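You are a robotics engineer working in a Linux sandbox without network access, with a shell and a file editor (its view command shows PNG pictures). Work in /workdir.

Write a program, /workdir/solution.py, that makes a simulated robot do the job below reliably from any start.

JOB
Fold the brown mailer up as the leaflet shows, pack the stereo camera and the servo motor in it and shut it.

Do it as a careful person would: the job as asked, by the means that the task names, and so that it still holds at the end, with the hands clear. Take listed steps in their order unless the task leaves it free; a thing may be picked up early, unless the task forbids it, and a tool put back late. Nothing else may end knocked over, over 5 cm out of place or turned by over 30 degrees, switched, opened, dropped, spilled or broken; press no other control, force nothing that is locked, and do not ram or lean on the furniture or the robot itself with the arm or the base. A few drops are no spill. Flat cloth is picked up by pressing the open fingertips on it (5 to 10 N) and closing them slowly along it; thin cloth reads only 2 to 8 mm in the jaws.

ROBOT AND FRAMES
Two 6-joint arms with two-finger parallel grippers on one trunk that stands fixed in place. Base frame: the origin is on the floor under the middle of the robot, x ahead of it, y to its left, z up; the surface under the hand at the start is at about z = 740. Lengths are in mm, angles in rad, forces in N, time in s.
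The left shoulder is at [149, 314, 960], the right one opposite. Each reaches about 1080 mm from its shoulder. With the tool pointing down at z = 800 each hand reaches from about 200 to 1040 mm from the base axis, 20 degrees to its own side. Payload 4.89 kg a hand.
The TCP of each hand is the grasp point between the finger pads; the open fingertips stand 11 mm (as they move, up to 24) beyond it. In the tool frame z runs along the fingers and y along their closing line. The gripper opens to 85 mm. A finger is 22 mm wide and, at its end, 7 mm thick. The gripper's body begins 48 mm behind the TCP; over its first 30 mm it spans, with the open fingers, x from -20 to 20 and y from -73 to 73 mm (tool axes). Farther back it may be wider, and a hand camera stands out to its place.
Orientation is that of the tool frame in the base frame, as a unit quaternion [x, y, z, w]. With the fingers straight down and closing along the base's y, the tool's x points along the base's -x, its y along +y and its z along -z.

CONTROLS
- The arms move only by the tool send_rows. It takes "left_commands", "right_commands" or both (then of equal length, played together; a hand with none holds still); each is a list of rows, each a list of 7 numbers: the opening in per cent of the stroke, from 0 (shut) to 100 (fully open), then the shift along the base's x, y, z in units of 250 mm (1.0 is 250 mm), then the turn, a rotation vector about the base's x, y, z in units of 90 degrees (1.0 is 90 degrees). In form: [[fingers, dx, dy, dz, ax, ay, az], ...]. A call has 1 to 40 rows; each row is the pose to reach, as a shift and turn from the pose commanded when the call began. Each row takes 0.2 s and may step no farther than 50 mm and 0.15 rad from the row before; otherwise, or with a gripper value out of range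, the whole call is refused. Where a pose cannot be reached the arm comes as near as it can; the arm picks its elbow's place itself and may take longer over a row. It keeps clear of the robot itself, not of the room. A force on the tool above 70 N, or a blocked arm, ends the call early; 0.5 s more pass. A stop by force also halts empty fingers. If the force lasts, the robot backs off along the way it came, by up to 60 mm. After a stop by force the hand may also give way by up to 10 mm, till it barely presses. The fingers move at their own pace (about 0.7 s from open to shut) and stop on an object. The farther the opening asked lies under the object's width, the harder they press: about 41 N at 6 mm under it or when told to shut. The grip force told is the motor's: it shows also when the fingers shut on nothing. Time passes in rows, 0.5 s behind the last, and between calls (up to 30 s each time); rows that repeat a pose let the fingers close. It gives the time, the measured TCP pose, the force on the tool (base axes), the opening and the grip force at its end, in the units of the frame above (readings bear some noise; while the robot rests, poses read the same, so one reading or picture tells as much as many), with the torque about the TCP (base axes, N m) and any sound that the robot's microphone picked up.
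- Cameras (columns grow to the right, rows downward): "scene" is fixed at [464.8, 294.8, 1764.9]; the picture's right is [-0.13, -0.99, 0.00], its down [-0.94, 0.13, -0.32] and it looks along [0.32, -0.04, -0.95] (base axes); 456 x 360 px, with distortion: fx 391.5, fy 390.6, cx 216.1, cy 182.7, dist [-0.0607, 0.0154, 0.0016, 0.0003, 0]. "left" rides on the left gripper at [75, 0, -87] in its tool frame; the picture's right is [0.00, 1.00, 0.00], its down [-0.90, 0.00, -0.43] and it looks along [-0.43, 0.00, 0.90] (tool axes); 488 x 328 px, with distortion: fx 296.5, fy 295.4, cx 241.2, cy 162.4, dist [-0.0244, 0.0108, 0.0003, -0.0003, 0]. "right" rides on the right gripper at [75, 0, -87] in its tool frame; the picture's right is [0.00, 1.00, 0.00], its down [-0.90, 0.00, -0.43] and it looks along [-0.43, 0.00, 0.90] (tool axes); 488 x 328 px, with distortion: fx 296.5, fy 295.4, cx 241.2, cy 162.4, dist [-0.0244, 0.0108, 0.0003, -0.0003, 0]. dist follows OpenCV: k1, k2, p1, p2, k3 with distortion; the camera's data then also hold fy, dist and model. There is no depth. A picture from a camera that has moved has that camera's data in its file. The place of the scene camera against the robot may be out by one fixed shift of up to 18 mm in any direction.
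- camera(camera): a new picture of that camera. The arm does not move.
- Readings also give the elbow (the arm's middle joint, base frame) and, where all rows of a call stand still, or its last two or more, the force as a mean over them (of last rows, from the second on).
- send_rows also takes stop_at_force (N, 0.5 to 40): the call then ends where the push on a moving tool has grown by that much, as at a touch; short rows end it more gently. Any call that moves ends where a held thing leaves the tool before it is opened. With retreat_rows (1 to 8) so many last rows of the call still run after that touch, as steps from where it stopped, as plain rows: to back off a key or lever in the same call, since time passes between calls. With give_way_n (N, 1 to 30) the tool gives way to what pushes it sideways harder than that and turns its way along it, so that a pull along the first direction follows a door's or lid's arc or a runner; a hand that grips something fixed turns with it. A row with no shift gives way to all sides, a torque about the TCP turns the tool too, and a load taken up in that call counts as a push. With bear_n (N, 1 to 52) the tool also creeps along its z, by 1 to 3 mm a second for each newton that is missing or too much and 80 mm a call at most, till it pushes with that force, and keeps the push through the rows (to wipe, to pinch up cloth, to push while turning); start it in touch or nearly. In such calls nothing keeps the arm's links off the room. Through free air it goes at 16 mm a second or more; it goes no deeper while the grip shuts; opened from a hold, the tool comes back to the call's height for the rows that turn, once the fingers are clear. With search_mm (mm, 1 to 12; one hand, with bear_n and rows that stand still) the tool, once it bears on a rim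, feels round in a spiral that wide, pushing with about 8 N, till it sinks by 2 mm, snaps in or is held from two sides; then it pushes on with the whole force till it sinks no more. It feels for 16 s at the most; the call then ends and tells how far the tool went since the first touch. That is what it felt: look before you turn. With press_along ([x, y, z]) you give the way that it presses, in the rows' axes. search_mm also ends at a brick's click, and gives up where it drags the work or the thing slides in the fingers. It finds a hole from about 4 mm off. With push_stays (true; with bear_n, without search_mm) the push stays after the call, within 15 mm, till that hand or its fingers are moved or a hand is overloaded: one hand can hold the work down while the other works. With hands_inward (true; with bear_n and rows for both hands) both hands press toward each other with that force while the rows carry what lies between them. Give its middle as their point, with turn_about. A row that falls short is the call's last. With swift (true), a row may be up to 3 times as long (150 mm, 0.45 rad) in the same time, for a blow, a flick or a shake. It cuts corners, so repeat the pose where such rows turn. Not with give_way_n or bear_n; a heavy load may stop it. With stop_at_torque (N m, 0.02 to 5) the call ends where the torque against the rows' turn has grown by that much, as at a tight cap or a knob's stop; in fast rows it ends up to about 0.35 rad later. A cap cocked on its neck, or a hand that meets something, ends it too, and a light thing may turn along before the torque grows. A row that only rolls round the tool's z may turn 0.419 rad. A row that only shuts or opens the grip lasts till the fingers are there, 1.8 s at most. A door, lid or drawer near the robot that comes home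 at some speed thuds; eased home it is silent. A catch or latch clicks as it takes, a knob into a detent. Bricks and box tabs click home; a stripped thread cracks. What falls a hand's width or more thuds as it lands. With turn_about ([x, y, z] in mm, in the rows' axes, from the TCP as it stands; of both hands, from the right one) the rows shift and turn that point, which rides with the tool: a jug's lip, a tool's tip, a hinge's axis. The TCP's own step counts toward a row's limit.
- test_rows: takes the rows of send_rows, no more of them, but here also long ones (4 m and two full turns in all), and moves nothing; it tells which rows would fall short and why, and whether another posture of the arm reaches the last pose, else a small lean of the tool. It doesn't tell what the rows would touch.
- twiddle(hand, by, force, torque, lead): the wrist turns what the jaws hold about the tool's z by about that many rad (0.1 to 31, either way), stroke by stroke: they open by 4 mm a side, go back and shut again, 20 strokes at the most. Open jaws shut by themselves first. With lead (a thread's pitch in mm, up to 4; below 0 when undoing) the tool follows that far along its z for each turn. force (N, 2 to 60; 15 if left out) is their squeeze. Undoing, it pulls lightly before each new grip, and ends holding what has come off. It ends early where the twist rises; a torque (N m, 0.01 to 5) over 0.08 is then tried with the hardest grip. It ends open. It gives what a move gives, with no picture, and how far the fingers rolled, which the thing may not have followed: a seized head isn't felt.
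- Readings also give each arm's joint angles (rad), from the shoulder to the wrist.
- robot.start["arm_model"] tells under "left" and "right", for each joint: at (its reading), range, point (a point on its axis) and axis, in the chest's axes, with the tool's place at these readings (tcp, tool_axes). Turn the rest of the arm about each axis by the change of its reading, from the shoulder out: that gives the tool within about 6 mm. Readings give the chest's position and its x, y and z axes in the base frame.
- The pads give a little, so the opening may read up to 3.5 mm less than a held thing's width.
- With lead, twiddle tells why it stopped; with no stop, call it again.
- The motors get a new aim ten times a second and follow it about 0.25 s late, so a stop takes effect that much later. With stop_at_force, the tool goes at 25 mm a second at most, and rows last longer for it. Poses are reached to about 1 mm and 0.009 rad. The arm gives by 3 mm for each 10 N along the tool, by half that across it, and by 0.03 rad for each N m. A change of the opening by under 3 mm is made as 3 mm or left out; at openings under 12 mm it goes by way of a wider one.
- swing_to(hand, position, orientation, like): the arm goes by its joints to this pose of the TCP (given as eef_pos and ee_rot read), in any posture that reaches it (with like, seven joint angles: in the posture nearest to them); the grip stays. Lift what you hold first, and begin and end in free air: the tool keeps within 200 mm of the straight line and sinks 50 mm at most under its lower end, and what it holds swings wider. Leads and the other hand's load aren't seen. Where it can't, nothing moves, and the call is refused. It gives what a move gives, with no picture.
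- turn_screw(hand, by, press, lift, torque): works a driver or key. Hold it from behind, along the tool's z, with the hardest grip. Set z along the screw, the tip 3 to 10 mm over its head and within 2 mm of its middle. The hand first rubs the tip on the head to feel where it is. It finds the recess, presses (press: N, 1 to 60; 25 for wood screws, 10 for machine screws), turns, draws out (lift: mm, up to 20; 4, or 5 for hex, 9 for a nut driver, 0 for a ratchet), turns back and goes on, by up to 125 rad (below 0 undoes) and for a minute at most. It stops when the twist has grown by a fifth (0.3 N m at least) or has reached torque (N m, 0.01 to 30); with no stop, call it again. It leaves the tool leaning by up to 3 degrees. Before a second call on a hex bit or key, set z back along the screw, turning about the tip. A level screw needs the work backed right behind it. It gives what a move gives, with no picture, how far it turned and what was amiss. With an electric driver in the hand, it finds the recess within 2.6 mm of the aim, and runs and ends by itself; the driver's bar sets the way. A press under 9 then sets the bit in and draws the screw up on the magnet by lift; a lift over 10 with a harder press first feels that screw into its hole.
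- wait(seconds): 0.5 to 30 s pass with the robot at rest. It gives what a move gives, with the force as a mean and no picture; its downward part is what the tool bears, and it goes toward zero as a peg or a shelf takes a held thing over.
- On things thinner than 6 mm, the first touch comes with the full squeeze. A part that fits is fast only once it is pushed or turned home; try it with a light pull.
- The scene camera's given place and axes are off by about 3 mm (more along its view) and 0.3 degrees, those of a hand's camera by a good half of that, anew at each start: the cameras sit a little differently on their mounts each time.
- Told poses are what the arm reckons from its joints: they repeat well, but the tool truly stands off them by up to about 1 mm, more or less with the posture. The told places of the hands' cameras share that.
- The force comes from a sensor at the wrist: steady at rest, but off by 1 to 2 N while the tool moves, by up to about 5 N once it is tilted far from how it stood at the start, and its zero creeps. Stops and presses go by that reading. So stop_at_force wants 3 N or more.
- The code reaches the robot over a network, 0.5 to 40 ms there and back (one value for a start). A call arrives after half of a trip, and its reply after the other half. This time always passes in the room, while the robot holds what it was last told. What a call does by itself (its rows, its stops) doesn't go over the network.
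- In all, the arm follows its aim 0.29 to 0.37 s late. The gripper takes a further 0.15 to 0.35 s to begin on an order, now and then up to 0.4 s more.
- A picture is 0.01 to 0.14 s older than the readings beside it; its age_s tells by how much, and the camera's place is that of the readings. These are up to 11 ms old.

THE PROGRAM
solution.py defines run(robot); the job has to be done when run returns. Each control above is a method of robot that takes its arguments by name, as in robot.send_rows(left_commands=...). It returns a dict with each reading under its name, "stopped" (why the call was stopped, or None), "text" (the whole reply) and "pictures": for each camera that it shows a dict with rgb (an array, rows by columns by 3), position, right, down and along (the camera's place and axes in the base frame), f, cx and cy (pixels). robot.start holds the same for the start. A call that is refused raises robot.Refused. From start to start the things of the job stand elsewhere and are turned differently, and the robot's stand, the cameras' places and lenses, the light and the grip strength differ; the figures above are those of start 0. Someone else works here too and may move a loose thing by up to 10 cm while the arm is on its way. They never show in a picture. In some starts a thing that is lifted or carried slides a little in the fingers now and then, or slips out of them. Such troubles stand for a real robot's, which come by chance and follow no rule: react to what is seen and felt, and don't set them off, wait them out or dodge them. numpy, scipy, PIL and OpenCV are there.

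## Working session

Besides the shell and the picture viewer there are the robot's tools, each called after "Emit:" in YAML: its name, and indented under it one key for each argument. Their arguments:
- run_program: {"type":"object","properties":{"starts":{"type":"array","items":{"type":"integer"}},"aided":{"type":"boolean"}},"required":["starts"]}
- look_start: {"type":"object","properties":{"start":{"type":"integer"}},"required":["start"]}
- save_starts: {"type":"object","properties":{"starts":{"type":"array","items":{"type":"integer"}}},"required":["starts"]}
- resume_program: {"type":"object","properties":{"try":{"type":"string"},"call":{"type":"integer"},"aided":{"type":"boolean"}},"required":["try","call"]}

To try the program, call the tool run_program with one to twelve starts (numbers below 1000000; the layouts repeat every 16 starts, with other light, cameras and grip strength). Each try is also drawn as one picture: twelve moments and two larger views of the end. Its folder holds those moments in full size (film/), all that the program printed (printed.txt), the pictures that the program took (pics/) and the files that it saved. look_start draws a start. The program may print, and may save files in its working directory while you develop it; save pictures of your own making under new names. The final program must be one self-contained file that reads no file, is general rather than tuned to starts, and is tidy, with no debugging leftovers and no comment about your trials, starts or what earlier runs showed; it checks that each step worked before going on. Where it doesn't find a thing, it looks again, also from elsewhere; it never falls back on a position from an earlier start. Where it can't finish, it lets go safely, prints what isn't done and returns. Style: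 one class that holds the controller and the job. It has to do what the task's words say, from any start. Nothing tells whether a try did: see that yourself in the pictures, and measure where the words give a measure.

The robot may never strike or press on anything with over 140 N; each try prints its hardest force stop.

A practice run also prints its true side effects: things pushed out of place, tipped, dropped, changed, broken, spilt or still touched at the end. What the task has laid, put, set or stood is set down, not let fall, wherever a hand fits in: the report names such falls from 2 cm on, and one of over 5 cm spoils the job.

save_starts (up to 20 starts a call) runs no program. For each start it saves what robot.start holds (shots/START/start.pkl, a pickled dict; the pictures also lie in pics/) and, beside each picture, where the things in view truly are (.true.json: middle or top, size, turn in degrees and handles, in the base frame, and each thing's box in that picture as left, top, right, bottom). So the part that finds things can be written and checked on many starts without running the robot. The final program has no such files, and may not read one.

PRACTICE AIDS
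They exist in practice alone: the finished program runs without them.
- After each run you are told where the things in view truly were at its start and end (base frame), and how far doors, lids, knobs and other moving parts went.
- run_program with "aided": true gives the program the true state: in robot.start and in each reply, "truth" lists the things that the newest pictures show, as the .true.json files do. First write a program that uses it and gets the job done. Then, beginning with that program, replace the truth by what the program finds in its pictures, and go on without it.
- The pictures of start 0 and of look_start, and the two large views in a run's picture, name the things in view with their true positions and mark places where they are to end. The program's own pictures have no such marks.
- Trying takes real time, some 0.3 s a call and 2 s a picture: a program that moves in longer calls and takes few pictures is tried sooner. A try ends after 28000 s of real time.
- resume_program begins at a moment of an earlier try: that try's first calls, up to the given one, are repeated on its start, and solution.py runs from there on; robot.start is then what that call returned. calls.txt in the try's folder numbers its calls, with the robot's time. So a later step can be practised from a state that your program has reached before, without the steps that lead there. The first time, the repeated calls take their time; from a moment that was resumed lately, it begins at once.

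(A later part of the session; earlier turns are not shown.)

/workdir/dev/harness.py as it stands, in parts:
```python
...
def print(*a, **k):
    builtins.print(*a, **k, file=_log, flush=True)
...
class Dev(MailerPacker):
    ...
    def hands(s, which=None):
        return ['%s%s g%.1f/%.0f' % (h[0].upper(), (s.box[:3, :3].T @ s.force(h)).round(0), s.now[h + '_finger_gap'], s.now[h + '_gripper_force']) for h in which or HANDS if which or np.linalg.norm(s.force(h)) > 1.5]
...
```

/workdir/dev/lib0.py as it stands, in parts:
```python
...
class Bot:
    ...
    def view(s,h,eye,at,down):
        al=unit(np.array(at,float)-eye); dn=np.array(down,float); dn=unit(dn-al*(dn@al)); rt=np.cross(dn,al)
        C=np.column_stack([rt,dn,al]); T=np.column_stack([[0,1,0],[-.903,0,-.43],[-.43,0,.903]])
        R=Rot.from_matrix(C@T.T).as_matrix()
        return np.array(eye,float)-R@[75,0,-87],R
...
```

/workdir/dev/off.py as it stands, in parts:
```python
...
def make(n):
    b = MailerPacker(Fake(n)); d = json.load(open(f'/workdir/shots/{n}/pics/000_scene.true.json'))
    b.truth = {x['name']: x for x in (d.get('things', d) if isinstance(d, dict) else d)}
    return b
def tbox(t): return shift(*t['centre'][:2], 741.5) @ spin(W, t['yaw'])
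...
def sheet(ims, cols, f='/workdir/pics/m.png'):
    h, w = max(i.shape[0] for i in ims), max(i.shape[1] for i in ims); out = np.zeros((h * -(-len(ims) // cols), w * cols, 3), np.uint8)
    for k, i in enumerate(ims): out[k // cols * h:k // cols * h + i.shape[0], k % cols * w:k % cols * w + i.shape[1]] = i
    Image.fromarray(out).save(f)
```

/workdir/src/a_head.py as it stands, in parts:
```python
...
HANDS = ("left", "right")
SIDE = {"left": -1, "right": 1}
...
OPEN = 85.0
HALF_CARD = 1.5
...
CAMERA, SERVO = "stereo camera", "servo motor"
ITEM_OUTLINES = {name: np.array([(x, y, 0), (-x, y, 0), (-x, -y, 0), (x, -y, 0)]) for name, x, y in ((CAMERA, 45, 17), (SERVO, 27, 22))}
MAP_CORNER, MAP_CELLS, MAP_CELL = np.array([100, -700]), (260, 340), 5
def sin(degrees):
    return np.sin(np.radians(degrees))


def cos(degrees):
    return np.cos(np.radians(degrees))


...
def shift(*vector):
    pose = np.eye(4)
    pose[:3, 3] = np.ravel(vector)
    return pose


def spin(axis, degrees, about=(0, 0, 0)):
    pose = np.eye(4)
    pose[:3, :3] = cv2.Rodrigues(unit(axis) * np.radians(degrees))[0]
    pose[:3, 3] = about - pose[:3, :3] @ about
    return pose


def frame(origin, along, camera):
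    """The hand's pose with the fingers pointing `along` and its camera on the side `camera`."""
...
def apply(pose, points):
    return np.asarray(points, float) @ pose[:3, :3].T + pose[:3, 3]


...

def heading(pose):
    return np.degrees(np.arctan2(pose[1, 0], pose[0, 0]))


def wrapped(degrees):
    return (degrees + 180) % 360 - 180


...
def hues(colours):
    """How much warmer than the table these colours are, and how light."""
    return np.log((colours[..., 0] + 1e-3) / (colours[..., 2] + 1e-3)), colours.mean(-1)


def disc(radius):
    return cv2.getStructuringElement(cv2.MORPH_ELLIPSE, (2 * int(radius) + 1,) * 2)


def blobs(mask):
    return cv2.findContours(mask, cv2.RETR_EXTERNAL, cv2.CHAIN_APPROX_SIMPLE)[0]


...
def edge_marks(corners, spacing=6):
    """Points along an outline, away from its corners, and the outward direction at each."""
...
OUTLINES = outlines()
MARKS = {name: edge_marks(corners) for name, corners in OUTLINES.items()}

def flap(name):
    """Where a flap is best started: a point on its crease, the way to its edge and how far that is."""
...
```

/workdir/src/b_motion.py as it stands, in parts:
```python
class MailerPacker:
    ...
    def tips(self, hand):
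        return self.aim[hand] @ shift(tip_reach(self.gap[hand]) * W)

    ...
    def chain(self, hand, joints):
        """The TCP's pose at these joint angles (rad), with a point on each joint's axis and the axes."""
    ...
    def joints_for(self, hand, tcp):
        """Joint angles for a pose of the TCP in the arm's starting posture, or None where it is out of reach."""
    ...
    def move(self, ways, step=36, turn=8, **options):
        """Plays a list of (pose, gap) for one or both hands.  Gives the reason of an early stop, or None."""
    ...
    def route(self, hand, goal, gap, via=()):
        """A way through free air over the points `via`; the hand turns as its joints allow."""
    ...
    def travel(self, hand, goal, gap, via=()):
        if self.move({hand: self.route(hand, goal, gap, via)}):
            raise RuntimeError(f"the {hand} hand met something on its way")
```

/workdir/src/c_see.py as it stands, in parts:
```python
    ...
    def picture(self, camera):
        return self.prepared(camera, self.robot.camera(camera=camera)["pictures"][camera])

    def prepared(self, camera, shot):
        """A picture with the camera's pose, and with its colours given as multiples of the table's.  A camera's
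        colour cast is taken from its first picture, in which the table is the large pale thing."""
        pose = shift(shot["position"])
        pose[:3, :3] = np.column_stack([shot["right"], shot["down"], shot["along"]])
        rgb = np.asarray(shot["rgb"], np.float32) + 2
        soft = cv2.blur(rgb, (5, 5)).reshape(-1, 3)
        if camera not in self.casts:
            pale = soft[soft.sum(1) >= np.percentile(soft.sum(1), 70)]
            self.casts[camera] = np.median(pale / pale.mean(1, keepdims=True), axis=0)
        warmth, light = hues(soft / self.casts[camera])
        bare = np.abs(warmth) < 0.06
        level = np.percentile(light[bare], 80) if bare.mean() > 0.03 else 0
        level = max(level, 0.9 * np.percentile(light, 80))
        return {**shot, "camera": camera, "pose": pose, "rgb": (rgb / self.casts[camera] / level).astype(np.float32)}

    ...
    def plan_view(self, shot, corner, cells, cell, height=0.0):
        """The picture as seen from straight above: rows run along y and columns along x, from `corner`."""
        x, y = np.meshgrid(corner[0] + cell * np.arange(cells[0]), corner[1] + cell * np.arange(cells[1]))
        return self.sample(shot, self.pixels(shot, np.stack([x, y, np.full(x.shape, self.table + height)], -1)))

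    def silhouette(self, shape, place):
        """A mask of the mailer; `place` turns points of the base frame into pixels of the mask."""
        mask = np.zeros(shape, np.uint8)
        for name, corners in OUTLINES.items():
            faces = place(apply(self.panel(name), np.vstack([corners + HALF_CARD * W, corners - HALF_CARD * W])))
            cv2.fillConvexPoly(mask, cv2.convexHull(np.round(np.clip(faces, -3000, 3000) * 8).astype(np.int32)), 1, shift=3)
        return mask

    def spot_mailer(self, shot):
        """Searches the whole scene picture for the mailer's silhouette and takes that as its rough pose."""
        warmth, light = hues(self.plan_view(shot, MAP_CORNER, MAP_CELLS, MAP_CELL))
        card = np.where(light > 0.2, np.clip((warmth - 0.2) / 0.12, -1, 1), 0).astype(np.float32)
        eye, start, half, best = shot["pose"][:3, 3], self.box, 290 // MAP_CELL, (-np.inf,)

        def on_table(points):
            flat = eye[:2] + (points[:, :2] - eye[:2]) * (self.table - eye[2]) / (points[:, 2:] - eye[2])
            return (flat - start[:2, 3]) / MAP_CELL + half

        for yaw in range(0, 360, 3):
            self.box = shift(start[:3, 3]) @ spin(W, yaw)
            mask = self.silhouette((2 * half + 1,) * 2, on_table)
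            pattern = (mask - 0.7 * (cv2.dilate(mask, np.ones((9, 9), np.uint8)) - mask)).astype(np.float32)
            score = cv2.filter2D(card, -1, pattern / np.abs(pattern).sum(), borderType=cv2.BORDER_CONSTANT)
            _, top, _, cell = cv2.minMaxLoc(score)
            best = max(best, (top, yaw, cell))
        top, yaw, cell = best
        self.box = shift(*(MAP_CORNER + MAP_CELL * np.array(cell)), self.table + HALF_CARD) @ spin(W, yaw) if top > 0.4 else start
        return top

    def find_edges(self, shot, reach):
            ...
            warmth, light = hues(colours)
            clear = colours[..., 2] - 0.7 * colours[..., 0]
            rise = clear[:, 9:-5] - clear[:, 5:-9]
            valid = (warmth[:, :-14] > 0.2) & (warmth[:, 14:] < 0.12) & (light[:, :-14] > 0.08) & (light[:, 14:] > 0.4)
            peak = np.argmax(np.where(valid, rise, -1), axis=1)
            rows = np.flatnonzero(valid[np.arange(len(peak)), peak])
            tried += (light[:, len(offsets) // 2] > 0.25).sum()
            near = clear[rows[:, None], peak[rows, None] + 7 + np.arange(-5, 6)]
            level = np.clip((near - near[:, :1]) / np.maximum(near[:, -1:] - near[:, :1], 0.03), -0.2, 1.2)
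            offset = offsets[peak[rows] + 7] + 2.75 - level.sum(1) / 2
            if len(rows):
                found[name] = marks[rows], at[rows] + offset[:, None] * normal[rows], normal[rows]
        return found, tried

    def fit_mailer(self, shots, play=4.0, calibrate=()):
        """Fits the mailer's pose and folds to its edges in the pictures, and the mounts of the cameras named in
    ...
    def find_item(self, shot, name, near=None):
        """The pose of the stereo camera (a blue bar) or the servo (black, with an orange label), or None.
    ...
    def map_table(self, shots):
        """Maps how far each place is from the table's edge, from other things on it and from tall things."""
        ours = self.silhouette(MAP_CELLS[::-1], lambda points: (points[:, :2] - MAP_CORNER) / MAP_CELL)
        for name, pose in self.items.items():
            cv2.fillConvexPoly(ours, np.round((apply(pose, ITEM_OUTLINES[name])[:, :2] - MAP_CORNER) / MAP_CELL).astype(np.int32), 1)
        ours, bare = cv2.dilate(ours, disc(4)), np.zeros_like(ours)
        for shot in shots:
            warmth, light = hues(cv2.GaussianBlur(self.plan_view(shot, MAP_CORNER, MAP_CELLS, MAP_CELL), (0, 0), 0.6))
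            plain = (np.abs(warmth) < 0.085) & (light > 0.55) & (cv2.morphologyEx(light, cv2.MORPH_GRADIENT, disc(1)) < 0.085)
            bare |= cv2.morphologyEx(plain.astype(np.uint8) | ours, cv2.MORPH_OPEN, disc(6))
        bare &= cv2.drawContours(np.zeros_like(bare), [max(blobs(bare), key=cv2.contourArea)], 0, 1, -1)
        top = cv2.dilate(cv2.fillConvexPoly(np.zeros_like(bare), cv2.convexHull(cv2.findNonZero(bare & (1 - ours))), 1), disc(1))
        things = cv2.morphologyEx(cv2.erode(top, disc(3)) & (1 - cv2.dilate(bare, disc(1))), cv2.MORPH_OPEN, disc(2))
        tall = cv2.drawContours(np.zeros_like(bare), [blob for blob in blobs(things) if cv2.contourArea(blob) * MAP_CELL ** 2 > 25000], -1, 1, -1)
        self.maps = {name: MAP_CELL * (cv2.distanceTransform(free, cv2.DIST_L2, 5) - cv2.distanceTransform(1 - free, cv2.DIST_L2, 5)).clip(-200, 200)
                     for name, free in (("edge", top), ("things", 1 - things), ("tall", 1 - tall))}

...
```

View /workdir/pics/m.png

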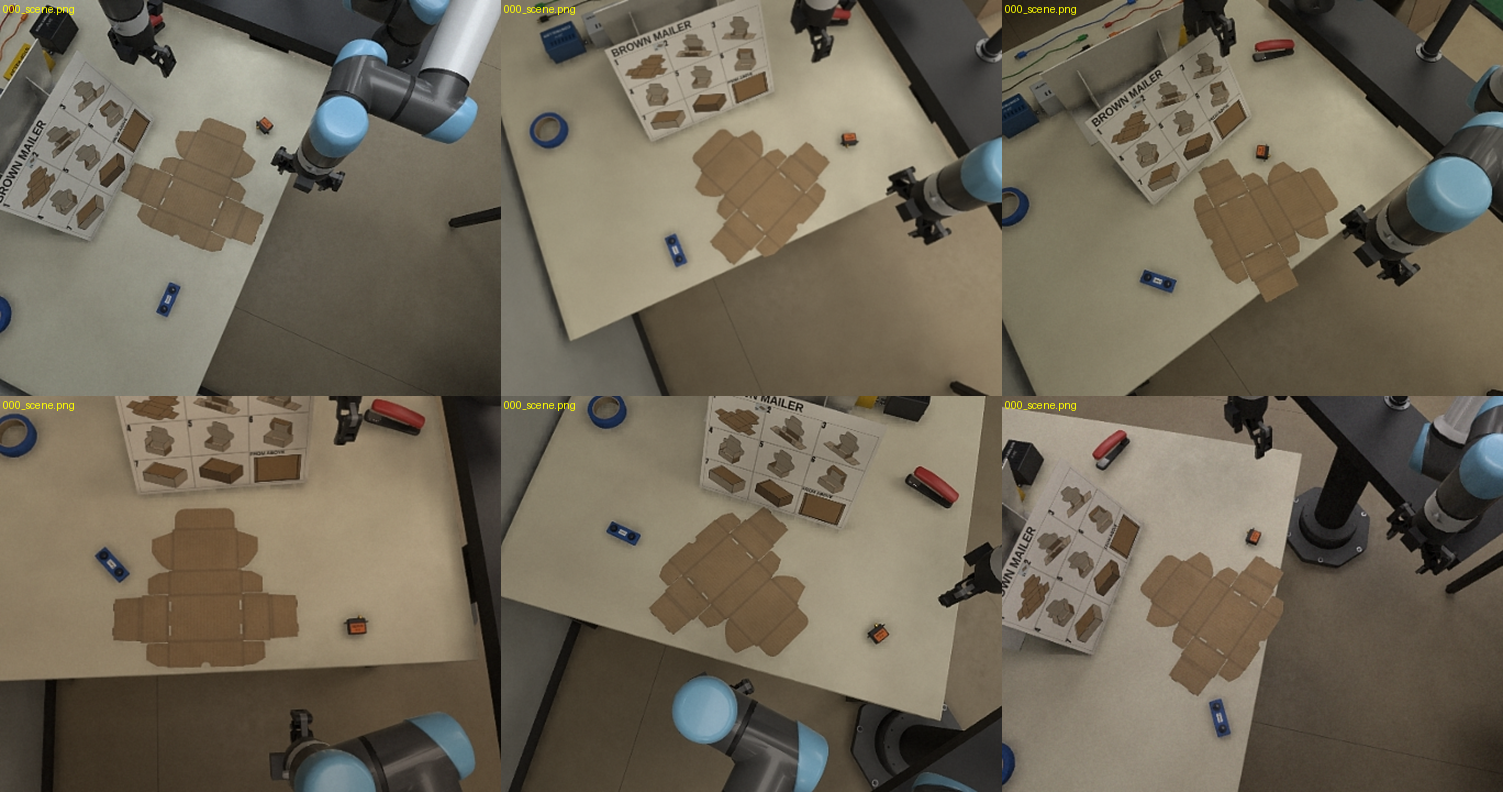

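```bash
cd /workdir; python - <<'E'
s=open('src/c_see.py').read()
a=s.index('        ours, bare = cv2.dilate('); b=s.index('        things = cv2.morph')
s=s[:a]+'''        ours, bare, lit = cv2.dilate(ours, disc(4)), np.zeros_like(ours), np.zeros_like(ours)
        for shot in shots:
            warmth, light = hues(cv2.GaussianBlur(self.plan_view(shot, MAP_CORNER, MAP_CELLS, MAP_CELL), (0, 0), 0.6))
            plain = (np.abs(warmth) < 0.085) & (cv2.morphologyEx(light, cv2.MORPH_GRADIENT, disc(1)) < 0.085)
            for mask, least in ((bare, 0.33), (lit, 0.57)):
                mask |= cv2.morphologyEx((plain & (light > least)).astype(np.uint8) | ours, cv2.MORPH_OPEN, disc(6))
        lit &= cv2.drawContours(np.zeros_like(lit), [max(blobs(lit), key=cv2.contourArea)], 0, 1, -1) & (1 - ours)
        top = cv2.dilate(cv2.fillConvexPoly(np.zeros_like(lit), cv2.convexHull(cv2.findNonZero(lit)), 1), disc(1))
'''+s[b:]
s=s.replace("> 25000], -1, 1, -1)","> 25000], -1, 1, -1)")
open('src/c_see.py','w').write(s)

s=open('src/b_motion.py').read()
s+='''    def fly(self, hand, goal, gap):
        """Up, across and down, well over the things that lie on the table."""
        ends = [self.tips(hand)[:3, 3], goal[:3, 3]]
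        self.travel(hand, goal, gap, [(*end[:2], max(end[2], self.table + 130)) for end in ends])

    def park(self, *hands):
        """Takes the hands up and aside, out of the scene camera's view."""
        ways = {}
        for hand in hands:
            goal = frame((370, -490 * SIDE[hand], self.table + 350), -W, -U)
            ways[hand] = self.route(hand, goal, OPEN, [(*self.tips(hand)[:2, 3], max(self.tips(hand)[2, 3], self.table + 300))])
        self.move(ways)

    def hazard(self, hand, tips):
        """What speaks against a pose of the hand: 0 where the arm reaches it easily and clear of tall things."""
        joints = self.joints_for(hand, tips @ shift(-18 * W))
        if joints is None or joints[2] < 0.38 or abs(joints[5]) > 2.98:
            return np.inf
        points = self.chain(hand, joints)[1]
        body = np.vstack([apply(tips, [(0, 0, 0), (0, 50, -75), (0, -50, -75), (82, 0, -124), (0, 0, -160), (0, 0, -242)]), points[3:5]])
        radius = np.array([20, 30, 30, 25, 50, 55, 65, 60])
        low = body[:, 2] - radius < self.table + 280
        return np.sum(low * np.maximum(0, radius + 15 - self.room("tall", body))) + max(0, 280 - np.linalg.norm((points[5] - points[0])[:2]))

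'''
open('src/b_motion.py','w').write(s)
s=open('src/a_head.py').read()
s=s.replace('''MARKS = {''','''RIM = np.vstack([edge_marks(corners, 18)[0].reshape(-1, 3) for corners in OUTLINES.values()] + list(OUTLINES.values()))
MARKS = {''')
s=s.replace('''def heading(pose):''','''def placed(x, y, z, yaw):
    return shift(x, y, z) @ spin(W, yaw)


def level(azimuth):
    return np.array([cos(azimuth), sin(azimuth), 0.0])


def heading(pose):''')
s=s.replace('''MAP_CORNER,''','''SERVO_PLACE = np.array([25.0, -178, -HALF_CARD])
MAP_CORNER,''',1)
open('src/a_head.py','w').write(s)
s=open('src/c_see.py').read()
s=s.replace("level = np.percentile(light[bare], 80) if bare.mean() > 0.03 else 0\n        level = max(level, 0.9 * np.percentile(light, 80))","exposure = max(np.percentile(light[bare], 80) if bare.mean() > 0.03 else 0, 0.9 * np.percentile(light, 80))").replace("self.casts[camera] / level)","self.casts[camera] / exposure)")
s=s.replace("level = np.clip((near","share = np.clip((near").replace("level.sum(1) / 2","share.sum(1) / 2")
s+='''    def look_down(self, hand, target, azimuth, height=400):
        """A picture of a place on the table from above, with the camera on the side `azimuth` of it."""
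        side = level(azimuth)
        self.fly(hand, frame(np.r_[target[:2], self.table + height - 98] + (0.36 * height - 75) * side, -W, side), OPEN)
        return self.picture(hand)

    def calibrate(self, hand, play):
        """Looks at the blank from two sides, which tells its pose and how the hand's camera sits on its mount."""
        middle = apply(self.box, 45 * V)
        home = np.array(self.arms[hand]["point"][0]) + self.now["chest position"] - middle
        shots = [self.look_down(hand, middle, np.degrees(np.arctan2(home[1], home[0])) + turn * SIDE[hand]) for turn in (55, -55)]
        self.mounts[hand] = np.zeros(6)
        share, count = self.fit_mailer(shots, play, [hand])
        if share > 0.6 and count > 150 and np.abs(self.mounts[hand][:3]).max() < 7:
            return True
        self.mounts[hand] = np.zeros(6)
        return False

    def survey(self):
        """Finds the blank and the two items, sets the scene camera right by the hand's, and maps the table."""
        for _ in range(4):
            self.park(*HANDS)
            scene = self.picture("scene")
            near = self.look_down("left", (420, 0), 110)
            if self.spot_mailer(scene) < 0.4:
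                continue
            self.fit_mailer([scene], 5)
            rough = self.box
            if self.calibrate("left", 10) and np.linalg.norm((self.box - rough)[:3, 3]) < 32:
                break
        else:
            raise RuntimeError("the blank isn't to be found")
        self.mounts["scene"][:3] += (self.box - rough)[:3, 3] @ scene["pose"][:3, :3]
        self.fit_mailer([scene], 1, ["scene"])
        self.note_items(near, scene)
        self.map_table([scene, near])

    def note_items(self, *shots):
        for name in ITEM_OUTLINES:
            for shot in shots:
                pose = self.find_item(shot, name)
                if pose is not None:
                    self.items[name] = pose

'''
open('src/c_see.py','w').write(s)
open('src/d_bring.py','w').write('''    # ------------------------------------------------------------------ bringing the blank near

    def work_spot(self):
        """A place in front of the robot where the blank lies squarely on the table, with room for both hands."""
        fingers = [(s * u, v, 0) for s in (-1, 1) for u, v in ((228, 0), (150, 77), (42, -132))]

        def cost(spot):
            rim = apply(spot, RIM)
            return (np.maximum(0, 12 - self.room("edge", apply(spot, fingers))).sum()
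                    + 2 * max(0, 40 - self.room("edge", apply(spot, SERVO_PLACE)))
                    + max(0, -self.room("edge", rim).min()) / 2 + 2 * max(0, 40 - self.room("things", rim).min())
                    + np.linalg.norm(spot[:2, 3] - (420, 0)) / 15)

        return min((placed(x, y, self.table + HALF_CARD, -90) for x in range(400, 640, 5) for y in range(-80, 101, 5)), key=cost)

    def plan_slide(self, goal, turn):
        """The poses by which the blank slides to `goal` while it turns by `turn`, and what speaks against them."""
        start, parts = self.box, np.linspace(0, 1, 31)
        bulges = np.stack([np.sin(k * np.pi * parts) / k for k in (1, 2, 3)], 1)
        first, last = np.r_[start[:2, 3], heading(start)], np.r_[goal[:2, 3], heading(start) + turn]
        straight = first + parts[:, None] * (last - first)
        items = [apply(pose, ITEM_OUTLINES[name] * (0.7, 0, 0))[:2, :2] for name, pose in self.items.items()]

        def clearance(points):
            room = self.room("things", points)
            for name, ends in zip(self.items, items):
                room = np.minimum(room, np.linalg.norm(points[..., None, :] - ends, axis=-1).min(-1) - ITEM_OUTLINES[name][0, 1])
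            return room

        def costs(weights):
            paths = straight + bulges @ weights
            turned = np.exp(1j * np.radians(paths[..., 2:])) * np.r_[RIM[:, 0] + 1j * RIM[:, 1], 45j] + paths[..., :1] + 1j * paths[..., 1:2]
            points = np.stack([turned.real, turned.imag], -1)
            edge = self.room("edge", points)
            return ((np.maximum(0, 28 - clearance(points).min(-1)) ** 2).sum(1) / 40 + np.maximum(0, 80 - edge[..., -1]).sum(1)
                    + np.maximum(0, -edge).mean(-1).sum(1) / 4 + np.linalg.norm(np.diff(paths, axis=1) * (1, 1, 3), axis=-1).sum(1) / 15)

        random, mean, spread = np.random.default_rng(0), np.zeros((3, 3)), np.tile([70.0, 70, 25], (3, 1))
        for _ in range(9):
            trials = mean + spread * random.standard_normal((60, 3, 3))
            best = trials[np.argsort(costs(trials))[:10]]
            mean, spread = best.mean(0), 0.3 * spread + 0.7 * best.std(0)
        return [placed(x, y, start[2, 3], yaw) for x, y, yaw in straight + bulges @ mean], costs(mean[None])[0]

    def choose_handle(self, hand, spot):
        """The flap by which the blank is slid, the camera's sides for starting and for holding it, and the way."""
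        turn = wrapped(heading(spot) - heading(self.box))
        slides = [self.plan_slide(spot, angle) for angle in (turn, turn - 360 * np.sign(turn)) if abs(angle) < 250]
        choices = []
        for name in ("left inner", "right inner", "left wing", "right wing"):
            crease, out, length = flap(name)

            def holding(fold, reach, camera):
                up = cos(fold) * out + sin(fold) * W
                return frame(crease + reach * up, -up, camera)

            fingers = apply(self.box, [crease + (length + ahead) * out for ahead in (10, 35)])
            cost = 8 * max(0, 12 - self.room("edge", apply(self.box, crease - 5 * out))) + 25 * ("wing" in name)
            cost += 3 * np.maximum(0, 25 - self.room("things", fingers)).sum()
            for pose in self.items.values():
                cost += 3 * np.maximum(0, 62 - np.linalg.norm((fingers - pose[:3, 3])[:, :2], axis=1)).sum()
            starts = [(sum(self.hazard(hand, self.box @ pose) for pose in (
                frame(crease + 28 * out, -W, side * V), holding(141, 0, side * V) @ shift(-25 * W))), side) for side in (-1, 1)]
            for side in (-1, 1):
                scoop = sum(self.hazard(hand, self.box @ holding(43, reach, side * V)) for reach in (length - 25, length + 45))
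                start, start_side = min((hazard + 10 * (other != side), other) for hazard, other in starts)
                for way, slide in slides if np.isfinite(scoop + start) else ():
                    poses = [pose @ holding(75, length - 11, side * V) for pose in way[::3]]
                    carry = sum(self.hazard(hand, pose) for pose in poses)
                    if np.isfinite(carry):
                        rolls = [self.joints_for(hand, pose)[5] for pose in poses]
                        if np.abs(np.diff(rolls)).max() < np.pi:
                            total = cost + start + scoop + slide + carry / 2 + 4 * np.abs(rolls).max()
                            choices.append((total, name, start_side * V, side * V, way))
        if not choices:
            raise RuntimeError("no flap of the blank is within reach")
        return min(choices, key=lambda choice: choice[0])

''')
E
cat > dev/v_plan.py <<'E'
exec(open('/workdir/dev/off.py').read())
ims=[]
for n in eval(sys.argv[1]):
    b=make(n); T=tbox(b.truth['brown mailer']); t=time.time()
    sh=b.prepared('scene',b.robot.start['pictures']['scene']); b.box=shift(700,200,741.5)
    b.spot_mailer(sh); b.fit_mailer([sh],5); rough=b.box; b.box=T
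    b.mounts['scene'][:3]+=(b.box-rough)[:3,3]@sh['pose'][:3,:3]; b.fit_mailer([sh],1,['scene']); b.note_items(sh); b.map_table([sh])
    # the arms are in these pictures: drop the things that they make
    X,Y=np.meshgrid(MAP_CORNER[0]+5*np.arange(260),MAP_CORNER[1]+5*np.arange(340))
    fam=T[1,3]<200
    for k in ('things','tall'):
        m=(b.maps[k]<0)&(X>(500 if fam else 720)); f=(~m).astype(np.uint8)
        b.maps[k]=5*(cv2.distanceTransform(f,cv2.DIST_L2,5)-cv2.distanceTransform(1-f,cv2.DIST_L2,5)).clip(-200,200)
    spot=b.work_spot(); b.items[SERVO]=spot@shift(SERVO_PLACE); t=time.time()
    try: c,name,c1,c2,way=b.choose_handle('left',spot)
    except RuntimeError as e: print(n,e); continue
    print(n,spot[:2,3],'%.0f'%c,name,c1[1],c2[1],'clear %.0f'%min(b.room('things',apply(p,RIM)).min() for p in way),'mid %.0f'%min(b.room('edge',apply(p,45*V)) for p in way),'%.1fs'%(time.time()-t),b.mounts['scene'])
    im=np.clip(b.plan_view(sh,MAP_CORNER,MAP_CELLS,MAP_CELL)*190,0,255).astype(np.uint8)
    px=lambda p: np.round((p[...,:2]-MAP_CORNER)/MAP_CELL).astype(np.int32)
    for k,p in enumerate(way[5::5]):
        b.box=p; cv2.drawContours(im,blobs(b.silhouette(im.shape[:2],px)),-1,(0,50*k,255-50*k),1)
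    cr,out,L=flap(name); cv2.polylines(im,[px(np.array([apply(p,cr) for p in way]))],False,(255,0,0),2); cv2.circle(im,tuple(px(apply(spot,SERVO_PLACE)).tolist()),5,(255,128,0),-1)
    ims.append(np.ascontiguousarray(im.transpose(1,0,2)[::-1,::-1])[40:,30:290])
sheet(ims,6)
E
python dev/v_plan.py "[0,1,2,3,4,5,54,7,8,9,10,11,12,13,14,15,22,38]"
```

```text
0 [540.  -5.] 36 right inner -1.0 -1.0 clear 32 mid 126 1.9s [-1.9 -0.7 10.4 -0.   0.1  0.1]
1 [630.  70.] 30 right inner -1.0 -1.0 clear 32 mid 154 1.8s [-1.7 -1.9  9.9 -0.   0.  -0.2]
2 [550. -30.] 34 right inner -1.0 -1.0 clear 32 mid 147 1.7s [-4.7  5.6  5.1 -0.  -0.   0. ]
3 [475. 100.] 91 right wing 1.0 1.0 clear 25 mid 179 3.4s [ 6.6  8.1 12.9 -0.  -0.   0.1]
4 [420.  15.] 41 right inner -1.0 -1.0 clear 25 mid 165 3.4s [ 8.1 -1.  13.8 -0.   0.  -0.1]
5 [550. -25.] 29 left inner -1.0 -1.0 clear 32 mid 172 1.7s [-3.9  9.8  8.3 -0.  -0.  -0. ]
54 [420.  25.] 129 right inner 1.0 1.0 clear 25 mid 170 3.6s [ 2.4  9.1  8.7 -0.   0.   0. ]
7 [520.   5.] 35 right inner -1.0 -1.0 clear 32 mid 189 1.7s [ 8.1 -3.7  7.2 -0.  -0.   0. ]
8 [415.  10.] 39 right inner -1.0 -1.0 clear 26 mid 165 1.7s [-9.7  3.3  4.5  0.  -0.  -0.1]
9 [515.  80.] 39 right inner -1.0 -1.0 clear 27 mid 200 1.7s [ 3.9 -6.9  4.9  0.   0.   0.1]
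10 [520.   5.] 32 right inner -1.0 -1.0 clear 28 mid 168 1.7s [11.7  3.2 13.8  0.  -0.  -0.1]
11 [415.   5.] 28 left inner -1.0 -1.0 clear 27 mid 160 1.7s [ 4.1  7.3 11.5 -0.   0.   0.2]
12 [420.   5.] 40 right inner -1.0 -1.0 clear 30 mid 170 1.8s [ 5.3 14.9  7.8 -0.   0.   0. ]
13 [550. -25.] 29 right inner -1.0 -1.0 clear 32 mid 179 1.7s [8.5 4.2 4.1 0.  0.  0.1]
14 no flap of the blank is within reach
15 [420.   0.] 32 right inner -1.0 -1.0 clear 35 mid 170 1.8s [-3.8 13.6 11.4 -0.1 -0.1  0.1]
22 [420.  20.] 126 right inner 1.0 1.0 clear 25 mid 155 3.4s [ 1.1  0.6  9.2  0.  -0.   0.1]
38 [420.   5.] 145 right wing 1.0 1.0 clear 20 mid 155 3.7s [-6.8 13.6  1.3 -0.   0.   0.1]
```

View /workdir/pics/m.png

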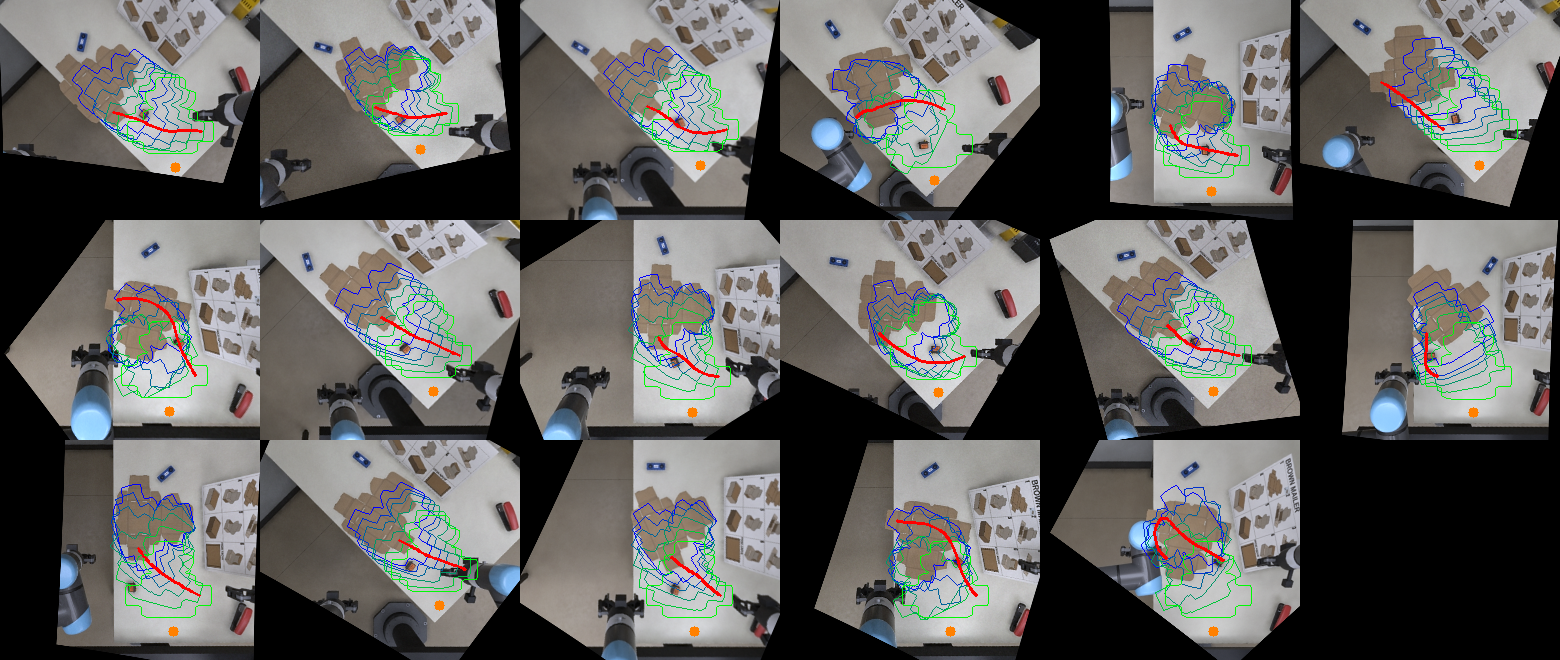

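```bash
cd /workdir; cat > /tmp/a.py <<'E'
exec(open('/workdir/dev/v_plan.py').read().split("    try: c,name")[0])
turn=wrapped(heading(spot)-heading(b.box))
for ang in (turn,turn-360*np.sign(turn)):
    way,c=b.plan_slide(spot,ang); print(ang,c)
    for name in ('left inner','right inner','left wing','right wing'):
        crease,out,length=flap(name)
        def holding(fold, reach, camera):
            up = cos(fold) * out + sin(fold) * W
            return frame(crease + reach * up, -up, camera)
        for side in (-1,1):
            P=[b.box@holding(43,length+45,side*V)]+[p@holding(75,length-11,side*V) for p in way[::5]]
            J=[b.joints_for('left',p@shift(-18*W)) for p in P]
            print(name,side,*['--' if j is None else '%.1f/%.1f/%.0f'%(j[2],j[5],b.hazard('left',p)) for j,p in zip(J,P)])
E
python /tmp/a.py "[14]"
```

```text
178.28202876949183 372.39146274278704
left inner -1 -- -- -- -- 0.6/-1.0/0 1.8/-0.2/0 2.4/0.3/0 2.4/0.1/0
left inner 1 -- -- -- -- 0.6/2.1/0 1.8/2.9/0 2.4/-2.9/0 2.4/-3.0/inf
right inner -1 1.6/2.8/0 1.5/-3.1/inf 1.9/-2.5/0 2.0/-1.7/0 1.8/-0.5/0 1.3/0.5/27 1.2/1.0/3 1.3/0.9/0
right inner 1 1.6/-0.3/0 1.5/0.0/0 1.9/0.7/0 2.0/1.5/0 1.8/2.6/0 1.3/-2.7/72 1.2/-2.2/36 1.3/-2.2/0
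left wing -1 0.2/-2.1/inf 1.3/-2.5/8 0.8/-1.9/10 -- -- 1.2/-0.1/0 1.8/0.3/0 1.9/0.2/0
left wing 1 0.2/1.0/inf 1.3/0.7/8 0.8/1.2/30 -- -- 1.2/3.1/inf 1.8/-2.8/0 1.9/-2.9/0
right wing -1 2.1/2.9/0 2.0/-2.9/0 2.0/-2.2/0 1.7/-1.4/0 1.1/-0.5/23 0.7/0.3/53 1.0/0.7/27 1.2/0.7/91
right wing 1 2.1/-0.2/0 2.0/0.2/0 2.0/1.0/0 1.7/1.8/0 1.1/2.6/38 0.7/-2.8/53 1.0/-2.4/27 1.2/-2.5/91
-181.71797123050817 174.4496700091994
left inner -1 -- -- 1.6/2.5/0 1.9/1.8/0 2.0/1.7/0 2.2/1.6/0 2.5/0.9/0 2.4/0.1/0
left inner 1 -- -- 1.6/-0.7/0 1.9/-1.4/0 2.0/-1.4/0 2.2/-1.6/0 2.5/-2.3/0 2.4/-3.0/inf
right inner -1 1.6/2.8/0 1.5/-3.1/inf -- -- -- -- 0.8/1.3/123 1.3/0.9/0
right inner 1 1.6/-0.3/0 1.5/0.0/0 -- -- -- -- 0.8/-1.9/78 1.3/-2.2/0
left wing -1 0.2/-2.1/inf 1.3/-2.5/8 1.9/2.2/0 1.8/1.5/0 1.8/1.4/0 2.0/1.2/0 2.0/0.7/0 1.9/0.2/0
left wing 1 0.2/1.0/inf 1.3/0.7/8 1.9/-1.0/0 1.8/-1.7/0 1.8/-1.7/0 2.0/-1.9/0 2.0/-2.4/0 1.9/-2.9/0
right wing -1 2.1/2.9/0 2.0/-2.9/0 1.0/2.0/0 -- 0.3/1.5/inf 0.8/1.4/0 1.0/1.0/0 1.2/0.7/91
right wing 1 2.1/-0.2/0 2.0/0.2/0 1.0/-1.2/0 -- 0.3/-1.7/inf 0.8/-1.8/0 1.0/-2.1/0 1.2/-2.5/91
```

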